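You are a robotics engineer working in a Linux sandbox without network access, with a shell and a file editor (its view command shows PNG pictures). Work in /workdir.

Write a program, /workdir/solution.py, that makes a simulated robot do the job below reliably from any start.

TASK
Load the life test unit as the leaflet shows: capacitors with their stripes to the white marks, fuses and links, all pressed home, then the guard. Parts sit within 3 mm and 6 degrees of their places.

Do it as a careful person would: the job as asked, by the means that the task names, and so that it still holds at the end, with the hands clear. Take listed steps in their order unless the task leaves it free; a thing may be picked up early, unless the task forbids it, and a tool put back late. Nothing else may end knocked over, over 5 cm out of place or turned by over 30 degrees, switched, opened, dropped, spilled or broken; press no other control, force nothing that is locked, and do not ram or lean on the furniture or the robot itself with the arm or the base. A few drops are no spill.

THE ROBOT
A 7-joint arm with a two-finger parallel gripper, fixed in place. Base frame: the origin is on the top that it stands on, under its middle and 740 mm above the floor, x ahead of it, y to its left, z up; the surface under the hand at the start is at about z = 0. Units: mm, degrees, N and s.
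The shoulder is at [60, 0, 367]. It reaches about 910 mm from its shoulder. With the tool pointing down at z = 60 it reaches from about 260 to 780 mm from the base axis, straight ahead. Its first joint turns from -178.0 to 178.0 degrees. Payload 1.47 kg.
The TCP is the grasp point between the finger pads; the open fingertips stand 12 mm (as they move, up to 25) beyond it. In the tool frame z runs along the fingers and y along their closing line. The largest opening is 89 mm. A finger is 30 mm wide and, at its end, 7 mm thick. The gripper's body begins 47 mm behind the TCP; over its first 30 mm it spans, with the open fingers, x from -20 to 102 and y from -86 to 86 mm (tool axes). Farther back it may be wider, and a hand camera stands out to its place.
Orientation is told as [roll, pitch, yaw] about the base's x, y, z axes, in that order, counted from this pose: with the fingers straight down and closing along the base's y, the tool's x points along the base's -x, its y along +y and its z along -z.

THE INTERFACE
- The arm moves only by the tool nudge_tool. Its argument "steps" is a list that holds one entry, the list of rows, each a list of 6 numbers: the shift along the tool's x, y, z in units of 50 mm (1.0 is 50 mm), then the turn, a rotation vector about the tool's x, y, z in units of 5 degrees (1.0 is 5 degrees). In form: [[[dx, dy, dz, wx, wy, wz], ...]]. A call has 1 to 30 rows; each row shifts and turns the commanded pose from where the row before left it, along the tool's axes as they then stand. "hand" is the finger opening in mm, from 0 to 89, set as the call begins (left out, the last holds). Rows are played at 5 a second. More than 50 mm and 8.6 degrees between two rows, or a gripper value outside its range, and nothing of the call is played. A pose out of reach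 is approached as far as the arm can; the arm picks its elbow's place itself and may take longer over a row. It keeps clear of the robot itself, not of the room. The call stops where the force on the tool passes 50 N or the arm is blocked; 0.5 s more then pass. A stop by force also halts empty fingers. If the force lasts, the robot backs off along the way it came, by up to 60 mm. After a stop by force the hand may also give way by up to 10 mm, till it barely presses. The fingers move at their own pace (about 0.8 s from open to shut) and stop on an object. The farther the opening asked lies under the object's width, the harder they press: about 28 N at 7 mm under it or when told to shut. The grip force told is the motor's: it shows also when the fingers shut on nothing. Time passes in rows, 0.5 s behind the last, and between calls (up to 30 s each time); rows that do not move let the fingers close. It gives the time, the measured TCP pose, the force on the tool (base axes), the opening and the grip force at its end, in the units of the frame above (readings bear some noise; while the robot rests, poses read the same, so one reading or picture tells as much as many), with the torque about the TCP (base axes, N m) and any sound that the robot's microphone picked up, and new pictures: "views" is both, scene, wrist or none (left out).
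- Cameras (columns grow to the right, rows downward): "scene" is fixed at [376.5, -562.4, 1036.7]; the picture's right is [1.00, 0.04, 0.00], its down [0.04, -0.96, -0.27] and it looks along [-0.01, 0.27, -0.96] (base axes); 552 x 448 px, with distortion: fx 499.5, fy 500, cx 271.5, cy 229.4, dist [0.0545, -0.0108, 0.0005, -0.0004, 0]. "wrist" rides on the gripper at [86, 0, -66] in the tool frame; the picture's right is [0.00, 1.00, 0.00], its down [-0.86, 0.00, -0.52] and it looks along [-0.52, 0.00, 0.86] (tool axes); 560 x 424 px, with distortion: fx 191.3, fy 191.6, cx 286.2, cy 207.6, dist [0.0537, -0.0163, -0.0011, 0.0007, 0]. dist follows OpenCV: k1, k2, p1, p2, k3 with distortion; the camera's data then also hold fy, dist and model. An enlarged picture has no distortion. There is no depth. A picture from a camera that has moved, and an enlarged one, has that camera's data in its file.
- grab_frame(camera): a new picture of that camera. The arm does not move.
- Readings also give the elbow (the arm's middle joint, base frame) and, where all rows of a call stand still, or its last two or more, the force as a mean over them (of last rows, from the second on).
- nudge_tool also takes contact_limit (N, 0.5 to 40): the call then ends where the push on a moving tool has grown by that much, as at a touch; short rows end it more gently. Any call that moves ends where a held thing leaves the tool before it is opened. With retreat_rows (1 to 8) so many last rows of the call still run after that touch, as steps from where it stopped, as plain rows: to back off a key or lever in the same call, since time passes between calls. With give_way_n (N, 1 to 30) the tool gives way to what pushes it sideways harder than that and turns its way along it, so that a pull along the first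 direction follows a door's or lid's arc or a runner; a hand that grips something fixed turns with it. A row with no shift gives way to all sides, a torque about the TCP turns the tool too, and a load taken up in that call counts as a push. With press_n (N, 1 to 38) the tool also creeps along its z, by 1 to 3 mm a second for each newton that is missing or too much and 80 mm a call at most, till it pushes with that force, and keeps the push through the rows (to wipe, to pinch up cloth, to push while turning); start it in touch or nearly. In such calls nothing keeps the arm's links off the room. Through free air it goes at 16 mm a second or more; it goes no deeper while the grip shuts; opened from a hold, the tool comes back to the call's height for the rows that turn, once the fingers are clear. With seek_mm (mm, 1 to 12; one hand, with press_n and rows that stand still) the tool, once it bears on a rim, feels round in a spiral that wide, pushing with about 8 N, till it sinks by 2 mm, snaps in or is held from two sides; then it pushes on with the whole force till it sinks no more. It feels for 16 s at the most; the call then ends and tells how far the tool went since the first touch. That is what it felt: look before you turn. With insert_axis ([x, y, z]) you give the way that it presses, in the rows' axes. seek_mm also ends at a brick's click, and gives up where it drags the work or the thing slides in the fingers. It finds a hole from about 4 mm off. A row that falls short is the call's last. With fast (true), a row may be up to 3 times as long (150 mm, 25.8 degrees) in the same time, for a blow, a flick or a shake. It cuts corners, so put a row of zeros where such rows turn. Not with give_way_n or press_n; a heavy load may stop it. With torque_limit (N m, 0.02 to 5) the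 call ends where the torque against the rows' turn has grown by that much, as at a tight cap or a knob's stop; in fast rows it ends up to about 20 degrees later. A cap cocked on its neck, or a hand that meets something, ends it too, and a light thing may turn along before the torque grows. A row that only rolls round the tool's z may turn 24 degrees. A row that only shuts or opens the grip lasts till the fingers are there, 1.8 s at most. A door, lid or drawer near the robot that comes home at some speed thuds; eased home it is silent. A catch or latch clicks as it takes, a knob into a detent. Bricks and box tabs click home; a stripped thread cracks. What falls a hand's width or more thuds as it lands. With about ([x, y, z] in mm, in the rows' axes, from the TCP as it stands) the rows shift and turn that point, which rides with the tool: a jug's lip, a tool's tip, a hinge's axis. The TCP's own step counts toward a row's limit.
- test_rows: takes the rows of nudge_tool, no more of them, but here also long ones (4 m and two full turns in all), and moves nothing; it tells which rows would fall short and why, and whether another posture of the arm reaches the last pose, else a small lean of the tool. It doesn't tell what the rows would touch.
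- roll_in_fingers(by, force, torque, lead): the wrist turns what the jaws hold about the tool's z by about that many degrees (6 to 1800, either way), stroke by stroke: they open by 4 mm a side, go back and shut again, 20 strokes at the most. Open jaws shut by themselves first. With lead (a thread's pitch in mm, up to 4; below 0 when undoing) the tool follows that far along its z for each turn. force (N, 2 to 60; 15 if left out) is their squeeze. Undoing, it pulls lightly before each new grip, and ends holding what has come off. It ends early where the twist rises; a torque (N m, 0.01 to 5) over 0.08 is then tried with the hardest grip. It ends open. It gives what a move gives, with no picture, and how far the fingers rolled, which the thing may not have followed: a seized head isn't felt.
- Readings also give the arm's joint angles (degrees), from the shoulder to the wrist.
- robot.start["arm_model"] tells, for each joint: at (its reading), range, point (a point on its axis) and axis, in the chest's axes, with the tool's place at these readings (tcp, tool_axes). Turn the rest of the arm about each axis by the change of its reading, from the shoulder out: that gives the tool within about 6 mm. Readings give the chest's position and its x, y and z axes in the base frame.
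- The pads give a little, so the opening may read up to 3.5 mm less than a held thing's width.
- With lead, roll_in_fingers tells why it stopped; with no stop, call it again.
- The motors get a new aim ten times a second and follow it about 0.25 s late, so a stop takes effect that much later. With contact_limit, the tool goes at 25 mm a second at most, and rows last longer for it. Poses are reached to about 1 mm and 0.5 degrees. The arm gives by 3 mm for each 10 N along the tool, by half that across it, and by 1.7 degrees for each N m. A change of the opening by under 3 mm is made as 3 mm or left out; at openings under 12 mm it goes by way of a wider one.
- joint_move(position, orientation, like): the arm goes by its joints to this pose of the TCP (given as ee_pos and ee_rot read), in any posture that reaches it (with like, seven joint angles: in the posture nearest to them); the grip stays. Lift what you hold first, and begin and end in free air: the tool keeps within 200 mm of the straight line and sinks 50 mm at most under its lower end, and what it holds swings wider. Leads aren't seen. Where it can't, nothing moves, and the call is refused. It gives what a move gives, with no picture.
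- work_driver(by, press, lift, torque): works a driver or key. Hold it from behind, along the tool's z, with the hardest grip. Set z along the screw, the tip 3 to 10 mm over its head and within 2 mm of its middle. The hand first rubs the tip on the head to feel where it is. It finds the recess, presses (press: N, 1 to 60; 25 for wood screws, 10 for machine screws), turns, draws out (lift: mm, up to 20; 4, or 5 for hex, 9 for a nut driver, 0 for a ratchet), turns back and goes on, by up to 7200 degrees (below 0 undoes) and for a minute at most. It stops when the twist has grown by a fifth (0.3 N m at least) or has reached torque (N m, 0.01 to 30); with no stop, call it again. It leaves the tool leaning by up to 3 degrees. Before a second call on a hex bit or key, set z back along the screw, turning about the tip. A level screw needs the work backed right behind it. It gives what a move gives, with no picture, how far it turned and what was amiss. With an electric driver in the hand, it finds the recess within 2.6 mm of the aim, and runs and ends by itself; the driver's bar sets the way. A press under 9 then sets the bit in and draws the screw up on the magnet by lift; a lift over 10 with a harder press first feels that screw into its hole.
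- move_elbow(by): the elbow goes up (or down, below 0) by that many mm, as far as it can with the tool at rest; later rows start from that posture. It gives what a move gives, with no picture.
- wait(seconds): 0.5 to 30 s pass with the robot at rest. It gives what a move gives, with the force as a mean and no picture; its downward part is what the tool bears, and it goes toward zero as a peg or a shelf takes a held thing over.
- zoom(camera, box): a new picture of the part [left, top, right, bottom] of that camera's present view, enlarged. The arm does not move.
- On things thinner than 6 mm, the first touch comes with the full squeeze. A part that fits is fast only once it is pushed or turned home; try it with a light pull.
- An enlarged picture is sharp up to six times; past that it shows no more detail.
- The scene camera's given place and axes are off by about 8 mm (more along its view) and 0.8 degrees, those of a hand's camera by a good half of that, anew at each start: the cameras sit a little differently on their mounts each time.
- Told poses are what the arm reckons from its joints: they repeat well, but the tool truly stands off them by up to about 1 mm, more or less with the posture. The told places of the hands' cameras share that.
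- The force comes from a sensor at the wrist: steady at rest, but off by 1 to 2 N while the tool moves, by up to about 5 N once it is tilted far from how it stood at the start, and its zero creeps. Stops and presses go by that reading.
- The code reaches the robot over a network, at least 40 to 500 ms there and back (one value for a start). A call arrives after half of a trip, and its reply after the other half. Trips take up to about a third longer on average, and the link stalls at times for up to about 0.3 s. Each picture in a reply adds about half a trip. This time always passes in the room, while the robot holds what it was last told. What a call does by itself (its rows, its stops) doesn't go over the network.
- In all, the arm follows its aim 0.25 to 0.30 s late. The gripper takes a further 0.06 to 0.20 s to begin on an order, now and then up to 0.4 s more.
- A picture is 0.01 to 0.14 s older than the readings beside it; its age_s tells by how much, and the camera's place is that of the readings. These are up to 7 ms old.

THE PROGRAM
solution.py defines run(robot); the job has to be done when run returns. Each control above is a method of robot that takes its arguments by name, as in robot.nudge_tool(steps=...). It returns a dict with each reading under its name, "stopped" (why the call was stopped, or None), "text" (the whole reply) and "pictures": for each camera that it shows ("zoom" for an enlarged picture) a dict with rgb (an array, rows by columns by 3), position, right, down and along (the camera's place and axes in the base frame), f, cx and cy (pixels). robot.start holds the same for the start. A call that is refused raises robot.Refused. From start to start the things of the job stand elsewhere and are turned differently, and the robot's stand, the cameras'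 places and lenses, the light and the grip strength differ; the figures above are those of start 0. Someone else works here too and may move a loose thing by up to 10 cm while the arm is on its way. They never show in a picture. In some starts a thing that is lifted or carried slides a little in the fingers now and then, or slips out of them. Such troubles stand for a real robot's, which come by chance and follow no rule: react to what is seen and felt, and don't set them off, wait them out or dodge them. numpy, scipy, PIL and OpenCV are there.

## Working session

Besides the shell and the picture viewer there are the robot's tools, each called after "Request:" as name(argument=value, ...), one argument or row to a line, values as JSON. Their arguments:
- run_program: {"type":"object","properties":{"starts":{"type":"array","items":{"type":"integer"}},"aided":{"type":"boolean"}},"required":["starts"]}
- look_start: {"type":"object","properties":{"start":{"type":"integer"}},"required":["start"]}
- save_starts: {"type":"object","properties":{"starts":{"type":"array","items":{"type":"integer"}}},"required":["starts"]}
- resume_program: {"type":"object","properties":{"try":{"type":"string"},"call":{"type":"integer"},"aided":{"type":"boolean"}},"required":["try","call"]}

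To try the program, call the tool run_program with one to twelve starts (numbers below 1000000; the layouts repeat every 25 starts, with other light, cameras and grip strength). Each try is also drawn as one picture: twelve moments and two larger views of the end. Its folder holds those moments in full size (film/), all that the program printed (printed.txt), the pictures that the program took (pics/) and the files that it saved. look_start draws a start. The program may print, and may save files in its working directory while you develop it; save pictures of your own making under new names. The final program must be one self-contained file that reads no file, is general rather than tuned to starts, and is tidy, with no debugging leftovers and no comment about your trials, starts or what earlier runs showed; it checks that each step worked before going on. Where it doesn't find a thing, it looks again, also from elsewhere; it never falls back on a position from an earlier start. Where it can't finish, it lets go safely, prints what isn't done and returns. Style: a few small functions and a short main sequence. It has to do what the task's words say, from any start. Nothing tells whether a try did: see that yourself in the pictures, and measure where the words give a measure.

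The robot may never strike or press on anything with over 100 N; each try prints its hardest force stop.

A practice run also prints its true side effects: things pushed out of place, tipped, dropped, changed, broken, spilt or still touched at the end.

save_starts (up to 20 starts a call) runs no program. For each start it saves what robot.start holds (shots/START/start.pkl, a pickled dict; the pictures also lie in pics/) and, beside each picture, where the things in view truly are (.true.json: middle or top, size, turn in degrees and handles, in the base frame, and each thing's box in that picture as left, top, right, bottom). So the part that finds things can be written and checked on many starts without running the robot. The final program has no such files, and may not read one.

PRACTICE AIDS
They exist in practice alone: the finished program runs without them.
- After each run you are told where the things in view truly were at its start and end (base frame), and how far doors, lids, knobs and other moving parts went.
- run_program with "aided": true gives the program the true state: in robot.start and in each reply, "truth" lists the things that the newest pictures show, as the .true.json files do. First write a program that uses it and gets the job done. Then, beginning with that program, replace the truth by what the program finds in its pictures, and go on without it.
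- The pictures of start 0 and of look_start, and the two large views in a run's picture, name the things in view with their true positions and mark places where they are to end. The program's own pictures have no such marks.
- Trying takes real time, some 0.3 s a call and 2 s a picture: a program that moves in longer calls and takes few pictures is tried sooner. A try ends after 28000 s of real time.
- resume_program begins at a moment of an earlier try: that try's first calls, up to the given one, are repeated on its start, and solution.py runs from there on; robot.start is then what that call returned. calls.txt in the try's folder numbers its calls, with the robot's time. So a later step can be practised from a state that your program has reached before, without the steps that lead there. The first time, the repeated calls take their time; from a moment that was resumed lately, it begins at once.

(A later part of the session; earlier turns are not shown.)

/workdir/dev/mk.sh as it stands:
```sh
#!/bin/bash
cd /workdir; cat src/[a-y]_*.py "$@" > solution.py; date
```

```bash
cd /workdir; cat src/i_work.py; cat dev/sim.py
```

```text
# ---------------------------------------------------------------- handling a part

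def resting(T):
    """A prior for a part that lies as before, but may have been shifted and turned on the bench."""
    def residuals(poses, trust):
        change = poses - T
        return np.c_[1.5 * change[:, 2, 3], 15 * change[:, 2, :3], 0.1 * trust * change[:, :2, 3], 3 * trust * change[:, 0, :3]]
    return residuals


def clamped(kind, tool, grip, lens):
    """A prior for a part that is squared by the pads, but may have slid and tipped a little between them."""
    ray = inverse(grip)[:3, 3] - lens

    def residuals(poses, trust):
        held = inverse(tool) @ poses
        change = held - inverse(grip)
        square = held[:, 1, 2:3] if kind.family == "capacitor" else (held[:, :3, :3] @ grip[:3, 1])[:, ::2]
        return np.c_[20 * square, change[:, :3, 3] * [0.25 * trust, 0.2, 0.25 * trust], 1.8 * trust * change[:, :3, 3] @ ray / norm(ray),
                     25 * change[:, :3, 2], 25 * change[:, :3, 0]]
    return residuals


class Worker:
    """Takes parts up, puts them down and presses them home."""

    def __init__(self, bench):
        self.bench, self.hand, self.eye = bench, bench.hand, bench.eye
        self.part = self.grip = self.first_grip = self.width = self.firm = None
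        self.way_out, self.misses = UP, []

    @property
    def held_pose(self):
        return self.hand.pose @ inverse(self.grip)

    @property
    def holding(self):
        return self.part is not None and self.hand.width > (self.width - 3 if self.firm else 0.55 * self.width)

    def height_over(self, goal):
        return (self.held_pose - goal)[2, 3]

    def glide(self, target, pace=20.0):
        """A straight move that has to meet nothing; a jolt may stop it once."""
        if self.hand.line(target, pace, contact_limit=7) and self.hand.line(target, pace / 4, contact_limit=7):
            raise Setback("the hand met something")
        if self.part and not self.holding:
            raise Setback("the part has slipped out")

    def settle(self, target):
        """Go to the target, and once more by what is then missing."""
        self.glide(target)
        self.hand.rest()
        far, angle = apart(self.hand.pose, target)
        note("settle", untwist(inverse(target) @ self.hand.pose).round(2))
        if far > 3 or angle > 2:
            raise Setback("the hand did not get to its place")
        if far > 0.6 or angle > 0.4:
            self.hand.aim = self.hand.pose
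            self.glide(target)

    def take(self, part, move):
        hand = self.hand
        self.misses.append(part.pose @ move.grip)
        hand.grip(move.opening)
        hand.travel(pose(p=move.way_in * HOVER) @ part.pose @ move.grip, self.bench.solids(), move.postures[0])
        zero = hand.rest()
        view = self.eye.snap(part.place, 100 if part.kind is GUARD else 80)
        fit = refit(view, part.kind, part.pose, resting(part.pose), 2)
        far, angle = apart(part.pose, fit.pose)
        note("hover", part.kind, fit, far, angle, [view])
        if fit.support < 0.45 or far > 3.5 or angle > 7:
            self.misses.pop()
            raise Moved(part)
        if part.kind is not GUARD:
            part.pose = pose(p=(fit.pose - part.pose)[:3, 3] * [1, 1, 0]) @ part.pose
        tool, self.way_out = part.pose @ move.grip, move.way_in
        stopped = hand.line(pose(p=move.way_in * 8) @ tool, contact_limit=4) or hand.line(tool, 1.5, contact_limit=3)
        note("down", bool(stopped), (hand.pose - tool)[:3, 3], hand.reading["ft_force"], probe(hand, move.way_in) if stopped else "")
        if (hand.pose - tool)[:3, 3] @ move.way_in > 3:
            raise Setback("the fingers did not get down to the part")
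        if stopped:
            hand.line(pose(p=0.8 * move.way_in) @ hand.pose)
        hand.grip(0)
        note("grip", hand.width, move.width, hand.reading["grasp_force"], hand.reading["ft_force"])
        if not (-3.5 if move.firm else -0.45 * move.width) < hand.width - move.width < (2 if move.firm else 4):
            raise Setback("the grip is not on the part")
        self.part, self.width, self.firm = part, hand.width, move.firm
        self.bench.parts.remove(part)
        self.hold(inverse(part.pose) @ hand.pose)
        self.first_grip = self.grip
        self.draw_up(move.way_in, zero)
        hand.line(pose(p=move.way_in * (HOVER - 13)) @ hand.aim, 10)
        self.check_hold()

    def draw_up(self, way, zero):
        """Lift the part off its place; if it is caught, ease it loose with a steady light pull."""
        hand = self.hand
        clear = pose(p=13 * way) @ hand.aim
        if not hand.line(clear, 1.5, contact_limit=4):
            return
        for _ in range(100):
            pull = (zero - hand.wrench)[:3] @ way
            note("  pull", (clear - hand.pose)[:3, 3] @ way, pull, hand.width)
            if pull < 3 and (clear - hand.pose)[:3, 3] @ way < 1:
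                return
            hand.step(pose(p=way * np.clip((5.5 - pull) / 2.5, -1, 2)) @ hand.aim)
        raise Setback(f"the {name_of(self.part.kind)} is caught")

    def hold(self, grip):
        self.grip = grip
        corners = grid(*[np.linspace(-1, 1, 7 if self.part.kind is GUARD else 3)] * 3)
        points = [apply(solid.pose, corners * solid.half) for solid in part_solids(self.part.kind, inverse(grip))]
        self.hand.load = np.insert(np.vstack(points), 3, 1.0, axis=1)

    def check_hold(self):
        """See how the part sits in the fingers now."""
        self.hand.rest()
        if not self.holding:
            raise Setback("the part has slipped out")
        if not self.firm:
            return
        kind, expected = self.part.kind, self.hand.pose @ inverse(self.first_grip)
        view = self.eye.snap(expected[:3, 3], 70)
        tool = self.eye.tool_at(view)
        fit = refit(view, kind, expected, clamped(kind, tool, self.first_grip, self.eye.on_tool[:3, 3]), 3)
        note("held", kind, fit, untwist(inverse(expected) @ fit.pose).round(1), [view])
        if fit.support < (0.3 if kind is GUARD else 0.5):
            raise Setback("the part in the fingers can't be made out")
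        seen = inverse(fit.pose) @ tool
        far, angle = apart(self.first_grip, seen)
        if far > 2.5 or angle > (6 if kind is GUARD else 4):
            self.first_grip = seen
        self.hold(self.first_grip if kind is GUARD else seen)

    def carry(self, move, back=0):
        """Bring the held part over its goal; if the arm can, so much farther back along the tool."""
        hand, backs, solids = self.hand, np.array([back, back / 2, 0, 0]), self.bench.solids()
        aboves = shift(z=HOVER - backs / 2 + [0, 0, 0, 25]) @ move.goal @ self.grip @ shift(z=-backs)
        postures, arrived = hand.arm.solve(aboves, np.tile(move.postures[1], (4, 1)), 15)
        best = np.argmax(np.minimum(hand.arm.gaps(postures, hand.spheres, solids), 5) + 100 * arrived)
        hand.travel(aboves[best], solids, postures[best] if arrived[best] else None)
        self.way_out = UP
        self.check_hold()

    def sight_socket(self, socket):
        """The socket's offset as seen from this posture, and the covariance of what stays unsure in the aim."""
        unit = self.bench.unit
        middle = apply(unit, [socket[1:]])[0]
        view = self.eye.snap(middle, 90)
        points, pixels = spot(view, unit, socket_landmarks(socket), 4)
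        ray = middle - view.pose[:3, 3]
        along = np.outer(ray[:2], ray[:2]) / norm(ray) ** 2
        offset, spread = np.zeros(2), 1.0 * np.eye(2) + 1.5 * along
        if len(points):
            seen = np.mean([view.at_height(u, p[2]) - p for p, u in zip(apply(unit, points), pixels)], 0)[:2]
            offset, spread = seen - (1 - ramp(-ray[2] / norm(ray), 0.4, 0.7)) * along @ seen, 0.3 * np.eye(2) + 1.5 * along
        note("sight", socket, len(points), offset, -ray[2] / norm(ray), [view])
        return shift(*offset), spread

    def bear_down(self, most, zero, steps):
        """Push down step by step with up to `most` newtons, yielding the force after each step.

        The arm gives outwards under a load, so it aims inwards by as much; it yields to sideways force and to twist.
        """
        hand, load, foreseen = self.hand, np.zeros(6), 0
        inwards = (hand.arm.points[0] - hand.pose[:3, 3]) * [1, 1, 0]
        for _ in range(steps):
            depth = np.clip((most - load[2]) / 2.5, -0.5, 2.2)
            growth = load[2] + depth - foreseen
            foreseen += growth
            way = 0.28 * growth * inwards / norm(inwards) + 0.25 * load[:3] * [1, 1, 0] - depth * UP
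            middle, spin = hand.pose[:3, 3], 0.0
            if self.part:
                middle = self.held_pose[:3, 3]
                torque = load[5] + np.cross(hand.pose[:3, 3] - middle, load[:3])[2] / 1000
                spin = np.clip(10 * torque, -1, 1) * (0.15 if self.part.kind is GUARD else 1)
            if hand.step(pose(p=middle + way) @ turn("z", spin) @ pose(p=-middle) @ hand.aim):
                return
            load = hand.wrench - zero
            yield load[2]

    def feel_in(self, goal, rim, play, spread):
        """Peck lightly at the likeliest places till the part sinks in; a miss stands about `rim` mm above the goal."""
        hand, places = self.hand, grid(*[np.arange(-4.5, 4.6, 0.25)] * 2)
        chance = (1 + (places @ np.linalg.inv(spread) * places).sum(1) / 5) ** -3.5
        covers = np.exp(-0.5 * (norm(places[:, None] - places) / (0.8 * play)) ** 2)
        self.glide(shift(z=rim + 18) @ goal @ self.grip)
        self.settle(shift(z=rim + 3.5) @ goal @ self.grip)
        zero, top = hand.rest(), rim

        def height():
            return self.height_over(goal)

        for peck in range(PECKS):
            aim = shift(*places[(covers @ chance).argmax()]) @ goal @ self.grip
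            if peck:
                hand.line(shift(z=max(2, rim + 2.5 - height())) @ hand.aim, 3)
                if peck % 8 == 0:
                    self.check_hold()
                hand.aim = hand.pose
                hand.line(pose(p=(aim - hand.pose)[:3, 3] * [1, 1, 0]) @ pose(aim[:3, :3], hand.pose[:3, 3]))
            for force in (1.5, 3.5):
                if rim - 3 < height() < rim + 1.5 or force < 2:
                    hand.line(shift(z=rim - 7) @ aim, 0.6, contact_limit=force)
                    note("peck", force, (self.held_pose - goal)[:3, 3], bool(hand.reading["stopped"]), (hand.wrench - zero).round(2))
            at = (self.held_pose - goal)[:3, 3]
            if rim - 3 < at[2] < top - 0.6:
                for step, _ in enumerate(self.bear_down(7, zero, 9)):
                    note("  ease", untwist(inverse(goal) @ hand.aim @ inverse(self.grip)).round(1), untwist(inverse(goal) @ self.held_pose).round(1), (hand.wrench - zero).round(2))
                    if height() < rim - 3 or (step > 2 and height() > top - 1):
                        break
            if height() < rim - 3:
                return
            if at[2] > rim + 3 or not self.holding:
                break
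            top = np.clip(at[2], top, rim + 1)
            chance *= 1 - 0.9 * np.exp(-0.5 * (norm(places - at[:2]) / play) ** 4)
        raise Setback(f"the {name_of(self.part.kind)} does not go in")

    def sink(self, goal, force):
        """Lower the held part till it bears, a little past the goal at most; tells how high it stays."""
        self.hand.line(shift(z=-self.height_over(goal) - 3) @ self.hand.pose, 0.8, contact_limit=force)
        note("sink", (self.held_pose - goal)[:3, 3], bool(self.hand.reading["stopped"]), self.hand.reading["ft_force"])
        return self.height_over(goal)

    def release(self, way):
        hand, part = self.hand, self.part
        part.pose = self.held_pose
        hand.grip(self.width + 7)
        self.part, self.way_out, hand.load = None, way, hand.load[:0]
        self.bench.parts.append(part)
        self.misses.pop()
        self.glide(pose(p=way * HOVER) @ hand.pose)

    def set_down(self, part, move):
        """Move a part to a ring or to a free place."""
        self.take(part, move)
        self.carry(move)
        if part.kind.family == "capacitor" and move.goal[2, 2] > 0.9 and move.firm:
            self.feel_in(move.goal, part.kind.pin_length, 2.0, 1.5 * np.eye(2))
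        else:
            self.glide(shift(z=11 if move.firm else 18) @ move.goal @ self.grip)
        if self.sink(move.goal, 2) > 7 and move.firm:
            raise Setback(f"the {name_of(part.kind)} does not come down on its place")
        self.release(move.way_out)

    def plug(self, part, move, socket):
        """Bring a part into its socket, as deep as the grip allows."""
        self.take(part, move)
        self.carry(move, 40)
        offset, spread = self.sight_socket(socket)
        goal = offset @ move.goal
        if part.kind.family == "capacitor":
            self.feel_in(goal, COLLAR_TOP - PCB_TOP, 1.0, spread)
        else:
            self.feel_in(goal, LEAD_IN, 0.6, spread)
        self.sink(goal, 14 if lean_of(self.hand.pose) < 25 else 3.5)
        self.release(move.way_out)

    def press(self, part, socket):
        """Press a part home with the shut fingertips; tells whether it went down to its seat."""
        hand, home, solids = self.hand, seat(self.bench.unit, socket), self.bench.solids()
        tools = home @ shift(z=part.kind.size[2] / 2 + fingertip(0)) @ turn("z", [90, 270, 60, 120, 240, 300, 0, 180]) @ pose(DOWN)
        postures, costs = hand.arm.postures(shift(z=HOVER) @ tools, solids, hand.joints)
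        best = np.argmin(costs + [0, 0, 0.2, 0.2, 0.2, 0.2, 1, 1])
        hand.travel(shift(z=HOVER) @ tools[best], solids, postures[best] if np.isfinite(costs[best]) else None)
        self.way_out = UP
        hand.grip(0)
        note("before press", [self.eye.snap(home[:3, 3], 80)])
        self.glide(shift(z=15) @ tools[best])
        hand.line(shift(z=-4) @ tools[best], 1.5, contact_limit=2.5)
        touch = hand.pose
        note("touch", (touch - tools[best])[:3, 3], hand.reading["ft_force"])
        if not hand.reading["stopped"]:
            raise Setback(f"the {name_of(part.kind)} is not in its socket")
        firm = self.push()
        height = (hand.pose - tools[best])[2, 3]
        hand.line(pose(p=(hand.pose - touch)[:3, 3] * [0, 0, 1]) @ touch, 4)
        hand.line(shift(z=HOVER) @ tools[best], 15)
        hand.rest()
        view = self.eye.snap(home[:3, 3], 80)
        fit = refit(view, part.kind, home, resting(home), 2)
        note("home", part.kind, fit, firm, height, untwist(inverse(home) @ fit.pose).round(1), [view])
        if fit.support > 0.6:
            part.pose = fit.pose
        else:
            self.bench.remeasure(part)
        return firm and abs(height) < 2.6

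    def push(self):
        """Push down harder and harder, till a little past a snap or to the full force; tells whether it came to that."""
        hand, start, past_snap = self.hand, self.hand.pose[:3, 3], 0
        for force in self.bear_down(40, hand.rest(), 24):
            note("  push", (hand.aim[:3, 3] - start).round(1), (hand.pose[:3, 3] - start).round(1), hand.wrench[:3].round(1), hand.reading.get("heard"))
            past_snap += past_snap > 0 or "snap" in hand.reading["text"]
            if force > 37.5 or past_snap > 2:
                return True
            if norm((hand.pose[:3, 3] - start)[:2]) > 5:
                break
        return past_snap > 0 or bool(hand.reading["stopped"])

    def cover(self, guard, move):
        """Set the guard down between its tabs."""
        self.take(guard, move)
        self.carry(move)
        self.settle(shift(z=TAB_TOP - PCB_TOP + 12) @ move.goal @ self.grip)
        zero, borne = self.hand.rest(), 0
        if self.sink(move.goal, 2) > TAB_TOP - PCB_TOP + 9:
            raise Setback("the guard meets something above its tabs")
        for force in self.bear_down(9, zero, 14):
            note("  lower", untwist(inverse(move.goal) @ self.held_pose).round(1), self.hand.wrench.round(2), force)
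            borne = borne + 1 if force > 5 else 0
            if borne > 2:
                break
        self.hand.line(self.hand.pose)
        self.release(move.way_out)
        self.hand.rest()
        view = self.eye.snap(guard.place, 100)
        fit = refit(view, GUARD, move.goal, resting(move.goal), 2)
        far, angle = apart(move.goal, fit.pose)
        note("home", GUARD, fit, far, angle, [view])
        if fit.support < 0.6 or far > 3 or angle > 4:
            raise Setback("the guard does not sit in its place")

    def back_off(self):
        """After a setback: lay a held part back where it was taken, let go and lift the hand clear."""
        hand = self.hand
        hand.aim = hand.pose
        if self.holding:
            with suppress(Setback):
                hand.line(shift(z=25) @ hand.pose, 5)
                hand.travel(shift(z=HOVER) @ self.part.pose @ self.grip, self.bench.solids())
            self.sink(self.part.pose, 2)
            self.way_out = UP
        self.part, hand.load = None, hand.load[:0]
        hand.grip(min(hand.width + 7, 89))
        hand.line(pose(p=self.way_out * HOVER) @ hand.pose, contact_limit=10)


from lib import *
import sys
cv2.setNumThreads(1)
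R=pickle.load(open('fits.pkl','rb'))
class H: pass
def world(s):
    d=data(s); kit,leaf=pickle.load(open('kits.pkl','rb'))[s]
    h=H(); h.arm=Arm(d['start']); h.joints=np.array([0,0,0,80,0,80,0.]); b=Bench(h,None); b.kit=kit; b.leaflet=leaf; b.unit=flat(*d['unit'][:2,3],heading(d['unit']))
    for r in R:
        if r['s']==s:
            T=shift(z=1)@r['T']
            if (s,r['i'])==(12,9): T=shift(*r['t']['centre'])@turn('z',r['t']['yaw'])@turn('x',90)@shift(z=5.6)
            if r['i']==0: T=flat(*T[:2,3],heading(T),72.5)
            b.parts.append(Part(ORDER[r['i']],T))
    return b,Worker(b)
def one(s):
    b,w=world(s); out=[]; T0=time.time()
    for i,so in enumerate(SOCKETS):
        o=f'{i}:'
        for _ in range(6):
            t0=time.time()
            try: part,m,last=next_move(w,so)
            except Setback:
                o+='NONE'; pickle.dump((b.kit,b.leaflet,b.unit,[(KINDS.index(p.kind),p.pose) for p in b.parts],[SOCKETS.index(x) for x in b.filled]),open(f'none_{s}_{i}.pkl','wb')); b.filled.append(so); break
            a,c=part.pose@m.grip,m.goal@m.grip
            o+=('' if part.kind is so.kind else f'({name_of(part.kind)})')+f"{m.cost:.0f}|{lean_of(a):.0f}>{lean_of(c):.0f}"+(('U' if c[2,0]>0 else 'D') if last and i>5 else '')+('!' if m.opening-m.width<10 else '')+(f'({time.time()-t0:.0f}s)' if time.time()-t0>8 else '')
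            part.pose=m.goal; w.hand.joints=m.postures[1]
            if last: b.parts.remove(part); b.filled.append(so); break
            o+='P,' if not m.firm else 'R,' if m.goal[2,2]>.9 else 'L,'
        out.append(o)
    if b.loose(GUARD):
        g=b.loose(GUARD)[0]; m=cheapest(w,[g],lambda *_:Goals(b.unit@flat(0,GUARD_Y,np.array([0,180]),PCB_TOP+GUARD_DROP),np.zeros(2),25)); out.append('G:'+(f'{m[1].cost:.0f}' if m else 'NONE'))
    print(s,f'[{time.time()-T0:.0f}s]',' '.join(out),flush=True)
if __name__=='__main__':
    from multiprocessing import Pool
    Pool(2).map(one,[int(a) for a in sys.argv[1:]] or range(25),1)
```

```bash
cd /workdir/dev; cat lib.py | head -30; sed -i 's/try: part,m,last=next_move(w,so)/try: part,m,last=next_move(w,so,_)/' sim.py
```

```text
import glob,pickle,json,time,os
for _f in sorted(glob.glob('/workdir/src/[a-y]_*.py')): exec(compile(open(_f).read(),_f,'exec'))
np.set_printoptions(precision=2,suppress=True,linewidth=170)
def wr(n,im): cv2.imwrite('/workdir/dev/'+n,np.ascontiguousarray(np.clip(im,0,255).astype('u1')[:,:,::-1]))
def start_of(s): return pickle.load(open(f'/workdir/shots/{s}/start.pkl','rb'))
def truth_of(s):
    return [t for t in json.load(open(f'/workdir/shots/{s}/pics/000_scene.true.json'))['things']]
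def tile(ims,cols):
    ims=list(ims)
    while len(ims)%cols: ims.append(ims[0]*0)
    return np.vstack([np.hstack(ims[i:i+cols]) for i in range(0,len(ims),cols)])
def unpack(d,mount=np.eye(4),gains=1.0):
    R=d['told'][:3,:3]
    return View(dict(rgb=d['rgb'],right=R[:,0],down=R[:,1],along=R[:,2],position=d['told'][:3,3],f=d['f'],cx=d['centre'][0],cy=d['centre'][1]),mount,gains)
def data(s):
    f=sorted(glob.glob(f'/workdir/runs/*_start{s}/data.pkl'))[-1]
    return pickle.load(open(f,'rb'))
ORDER=[GUARD,BLUE,BROWN,BLUE,BROWN,BLUE,BROWN,YELLOW,RED,ORANGE,LINK,LINK]
def overlay(view,kind,T,size=240,span=62,text=''):
    e=Evidence(view,kind,T[:3,3]); _,_,px,run=e.outline(T[None]); c=view.project(T[:3,3]); k=size/(span*e.scale)
    M=np.array([[k,0,size/2-k*c[0]],[0,k,size/2-k*c[1]]]); im=cv2.warpAffine(np.clip(view.rgb,0,255).astype('u1'),M,(size,size),flags=cv2.INTER_AREA)
    for p,r in zip(px,run):
        a,b=((p+s*r-c)*k+size/2 for s in (-.25,.25)); cv2.line(im,tuple(np.round(a*16).astype(int)),tuple(np.round(b*16).astype(int)),(0,255,0),1,cv2.LINE_AA,4)
    cv2.putText(im,text,(2,12),0,.42,(255,0,255),1,cv2.LINE_AA); return im
def centre_of(kind,T): return apply(T,[(0,0,-kind.pin_length/2 if kind is not GUARD else -24.5)])[0]
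def scatter(sets,xr,yr,size=(900,640),step=(.2,.2)):
    im=np.full((size[1],size[0],3),255,'u1'); X=lambda x:((np.asarray(x)-xr[0])/(xr[1]-xr[0])*size[0]).astype(int); Y=lambda y:((yr[1]-np.asarray(y))/(yr[1]-yr[0])*size[1]).astype(int)
    for x in np.arange(np.ceil(xr[0]/step[0]),xr[1]/step[0])*step[0]: cv2.line(im,(int(X(x)),0),(int(X(x)),size[1]),(220,)*3); cv2.putText(im,f'{x:.1f}',(int(X(x)),size[1]-3),0,.4,(0,0,0))
    for y in np.arange(np.ceil(yr[0]/step[1]),yr[1]/step[1])*step[1]: cv2.line(im,(0,int(Y(y))),(size[0],int(Y(y))),(220,)*3); cv2.putText(im,f'{y:.1f}',(0,int(Y(y))),0,.4,(0,0,0))
    for x,y,c in sets:
```

```bash
cd /workdir/dev; export OMP_NUM_THREADS=1 OPENBLAS_NUM_THREADS=1; grep -q "^def note" lib.py || echo "def note(*a): pass" >> lib.py; timeout 570 python sim.py 1 2 7 14 15 19 20 22 23 24 2>&1 | tail -20
```

```text
2 [45s] 0:5|45>45R,2|15>15 1:5|32>60R,3|0>0 2:7|33>60R,1|15>15 3:3|45>45R,2|0>0 4:6|61>30R,1|15>15 5:9|29>60R,2|0>0 6:8|27>0L,6|45>45D! 7:9|15>15P,6|53>38D! 8:6|1>55!L,3|35>0!L,6|45>45U! 9:5|36>53D 10:6|37>53U G:2
1 [57s] 0:5|45>45R,1|15>15 1:2|15>0L,4|45>45R,2|0>0 2:5|45>45R,1|15>15 3:3|29>30L,4|45>45R,2|0>0 4:6|30>60R,2|15>15 5:7|30>30P,4|45>45R,2|0>0 6:5|7>7!L,10|45>45D! 7:8|14>15!L,8|52>38D! 8:4|1>0!L,11|52>38D! 9:12|38>53D 10:7|15>15P,7|27>0L,10|52>38D G:3
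7 [55s] 0:4|27>45L,3|45>45R,1|0>0 1:5|44>45R,2|0>0 2:4|30>30L,3|45>45R,2|15>15 3:6|29>60R,2|0>0 4:5|22>15L,3|45>45R,1|0>0 5:10|31>60R,1|0>0 6:7|67>23D! 7:8|38>53D! 8:8|40>53D! 9:8|52>38D 10:7|38>53D G:2
14 [49s] 0:5|33>60R,2|15>15 1:7|46>45R,3|15>15 2:5|61>30R,1|15>15 3:4|48>45R,2|0>0 4:5|35>30L,4|45>45R,2|0>0 5:3|31>30L,4|30>60R,2|0>0 6:12|30>30P,9|67>23D! 7:10|0>0L,6|68>23D! 8:4|24>0!L,9|60>30D! 9:7|60>30D 10:6|15>15P,7|30>0L,9|68>23D G:2
19 [56s] 0:5|30>60R,1|0>0 1:6|45>45R,1|0>0 2:8|34>60R,1|0>0 3:3|21>15L,5|45>45R,1|0>0 4:2|15>15L,2|45>45R,1|0>0 5:5|15>15L,3|45>45R,1|0>0 6:8|38>53U! 7:6|1>0!L,6|45>45D! 8:3|1>0!L,7|45>45U! 9:6|45>45D 10:5|15>15P,4|49>38U G:2
15 [69s] 0:9|31>60R,1|15>15 1:4|45>45R,2|0>0 2:3|15>15L,3|30>60R,1|15>15 3:7|34>60R,2|0>0 4:8|47>47(13s)P,5|45>45R,1|15>15 5:3|15>15L,4|45>45R,2|0>0 6:8|15>15P,8|60>30D! 7:7|53>38D! 8:2|1>0!L,10|68>23D! 9:5|58>15D 10:2|1>0L,2|0>0L,8|68>23D G:3
22 [47s] 0:10|33>60R,1|15>15 1:4|45>45R,2|0>0 2:3|30>30L,3|45>45R,1|15>15 3:4|30>60R,2|0>0 4:3|30>30L,3|30>60R,2|0>0 5:5|30>60R,2|0>0 6:4|27>0!L,6|45>45U! 7:9|58>53D! 8:10|13>15!L,7|45>45U! 9:7|37>53D 10:9|30>30P,4|50>38D G:2
20 [70s] 0:4|31>60R,2|15>15 1:4|30>60R,2|0>0 2:4|47>45R,1|15>15 3:3|14>15L,4|45>45R,2|0>0 4:5|47>45R,1|15>15 5:5|0>0(13s)P,3|44>45R,2|0>0 6:9|45>45D! 7:(guard)6|23>23R,12|30>30(8s)P,6|46>45U! 8:9|38>53D! 9:9|51>60D 10:4|8>8L,4|52>38D G:3
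23 [52s] 0:3|30>60R,1|15>15 1:4|31>60R,2|0>0 2:3|45>45R,1|15>15 3:7|47>45R,2|0>0 4:10|41>60R,1|15>15 5:1|2>0L,3|45>45R,2|0>0 6:2|22>23D 7:7|8>8!L,6|52>38D! 8:8|30>30P,7|45>45D! 9:8|30>60D 10:10|39>53D! G:2
24 [51s] 0:3|31>60R,1|15>15 1:4|45>45R,2|0>0 2:4|44>45R,1|15>15 3:8|62>30R,2|0>0 4:4|45>45R,1|15>15 5:4|60>30L,4|45>45R,2|0>0 6:9|45>45(9s)P,6|45>45U! 7:6|2>0!L,6|45>45U! 8:10|0>0!L,7|45>45D! 9:5|37>53D 10:11|30>60D G:2
```

```bash
cd /workdir; rm -rf dev/src_032; cp -r src dev/src_032; dev/mk.sh dev/note.py; python -c "import ast;ast.parse(open('solution.py').read())"
```

```text
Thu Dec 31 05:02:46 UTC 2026
```

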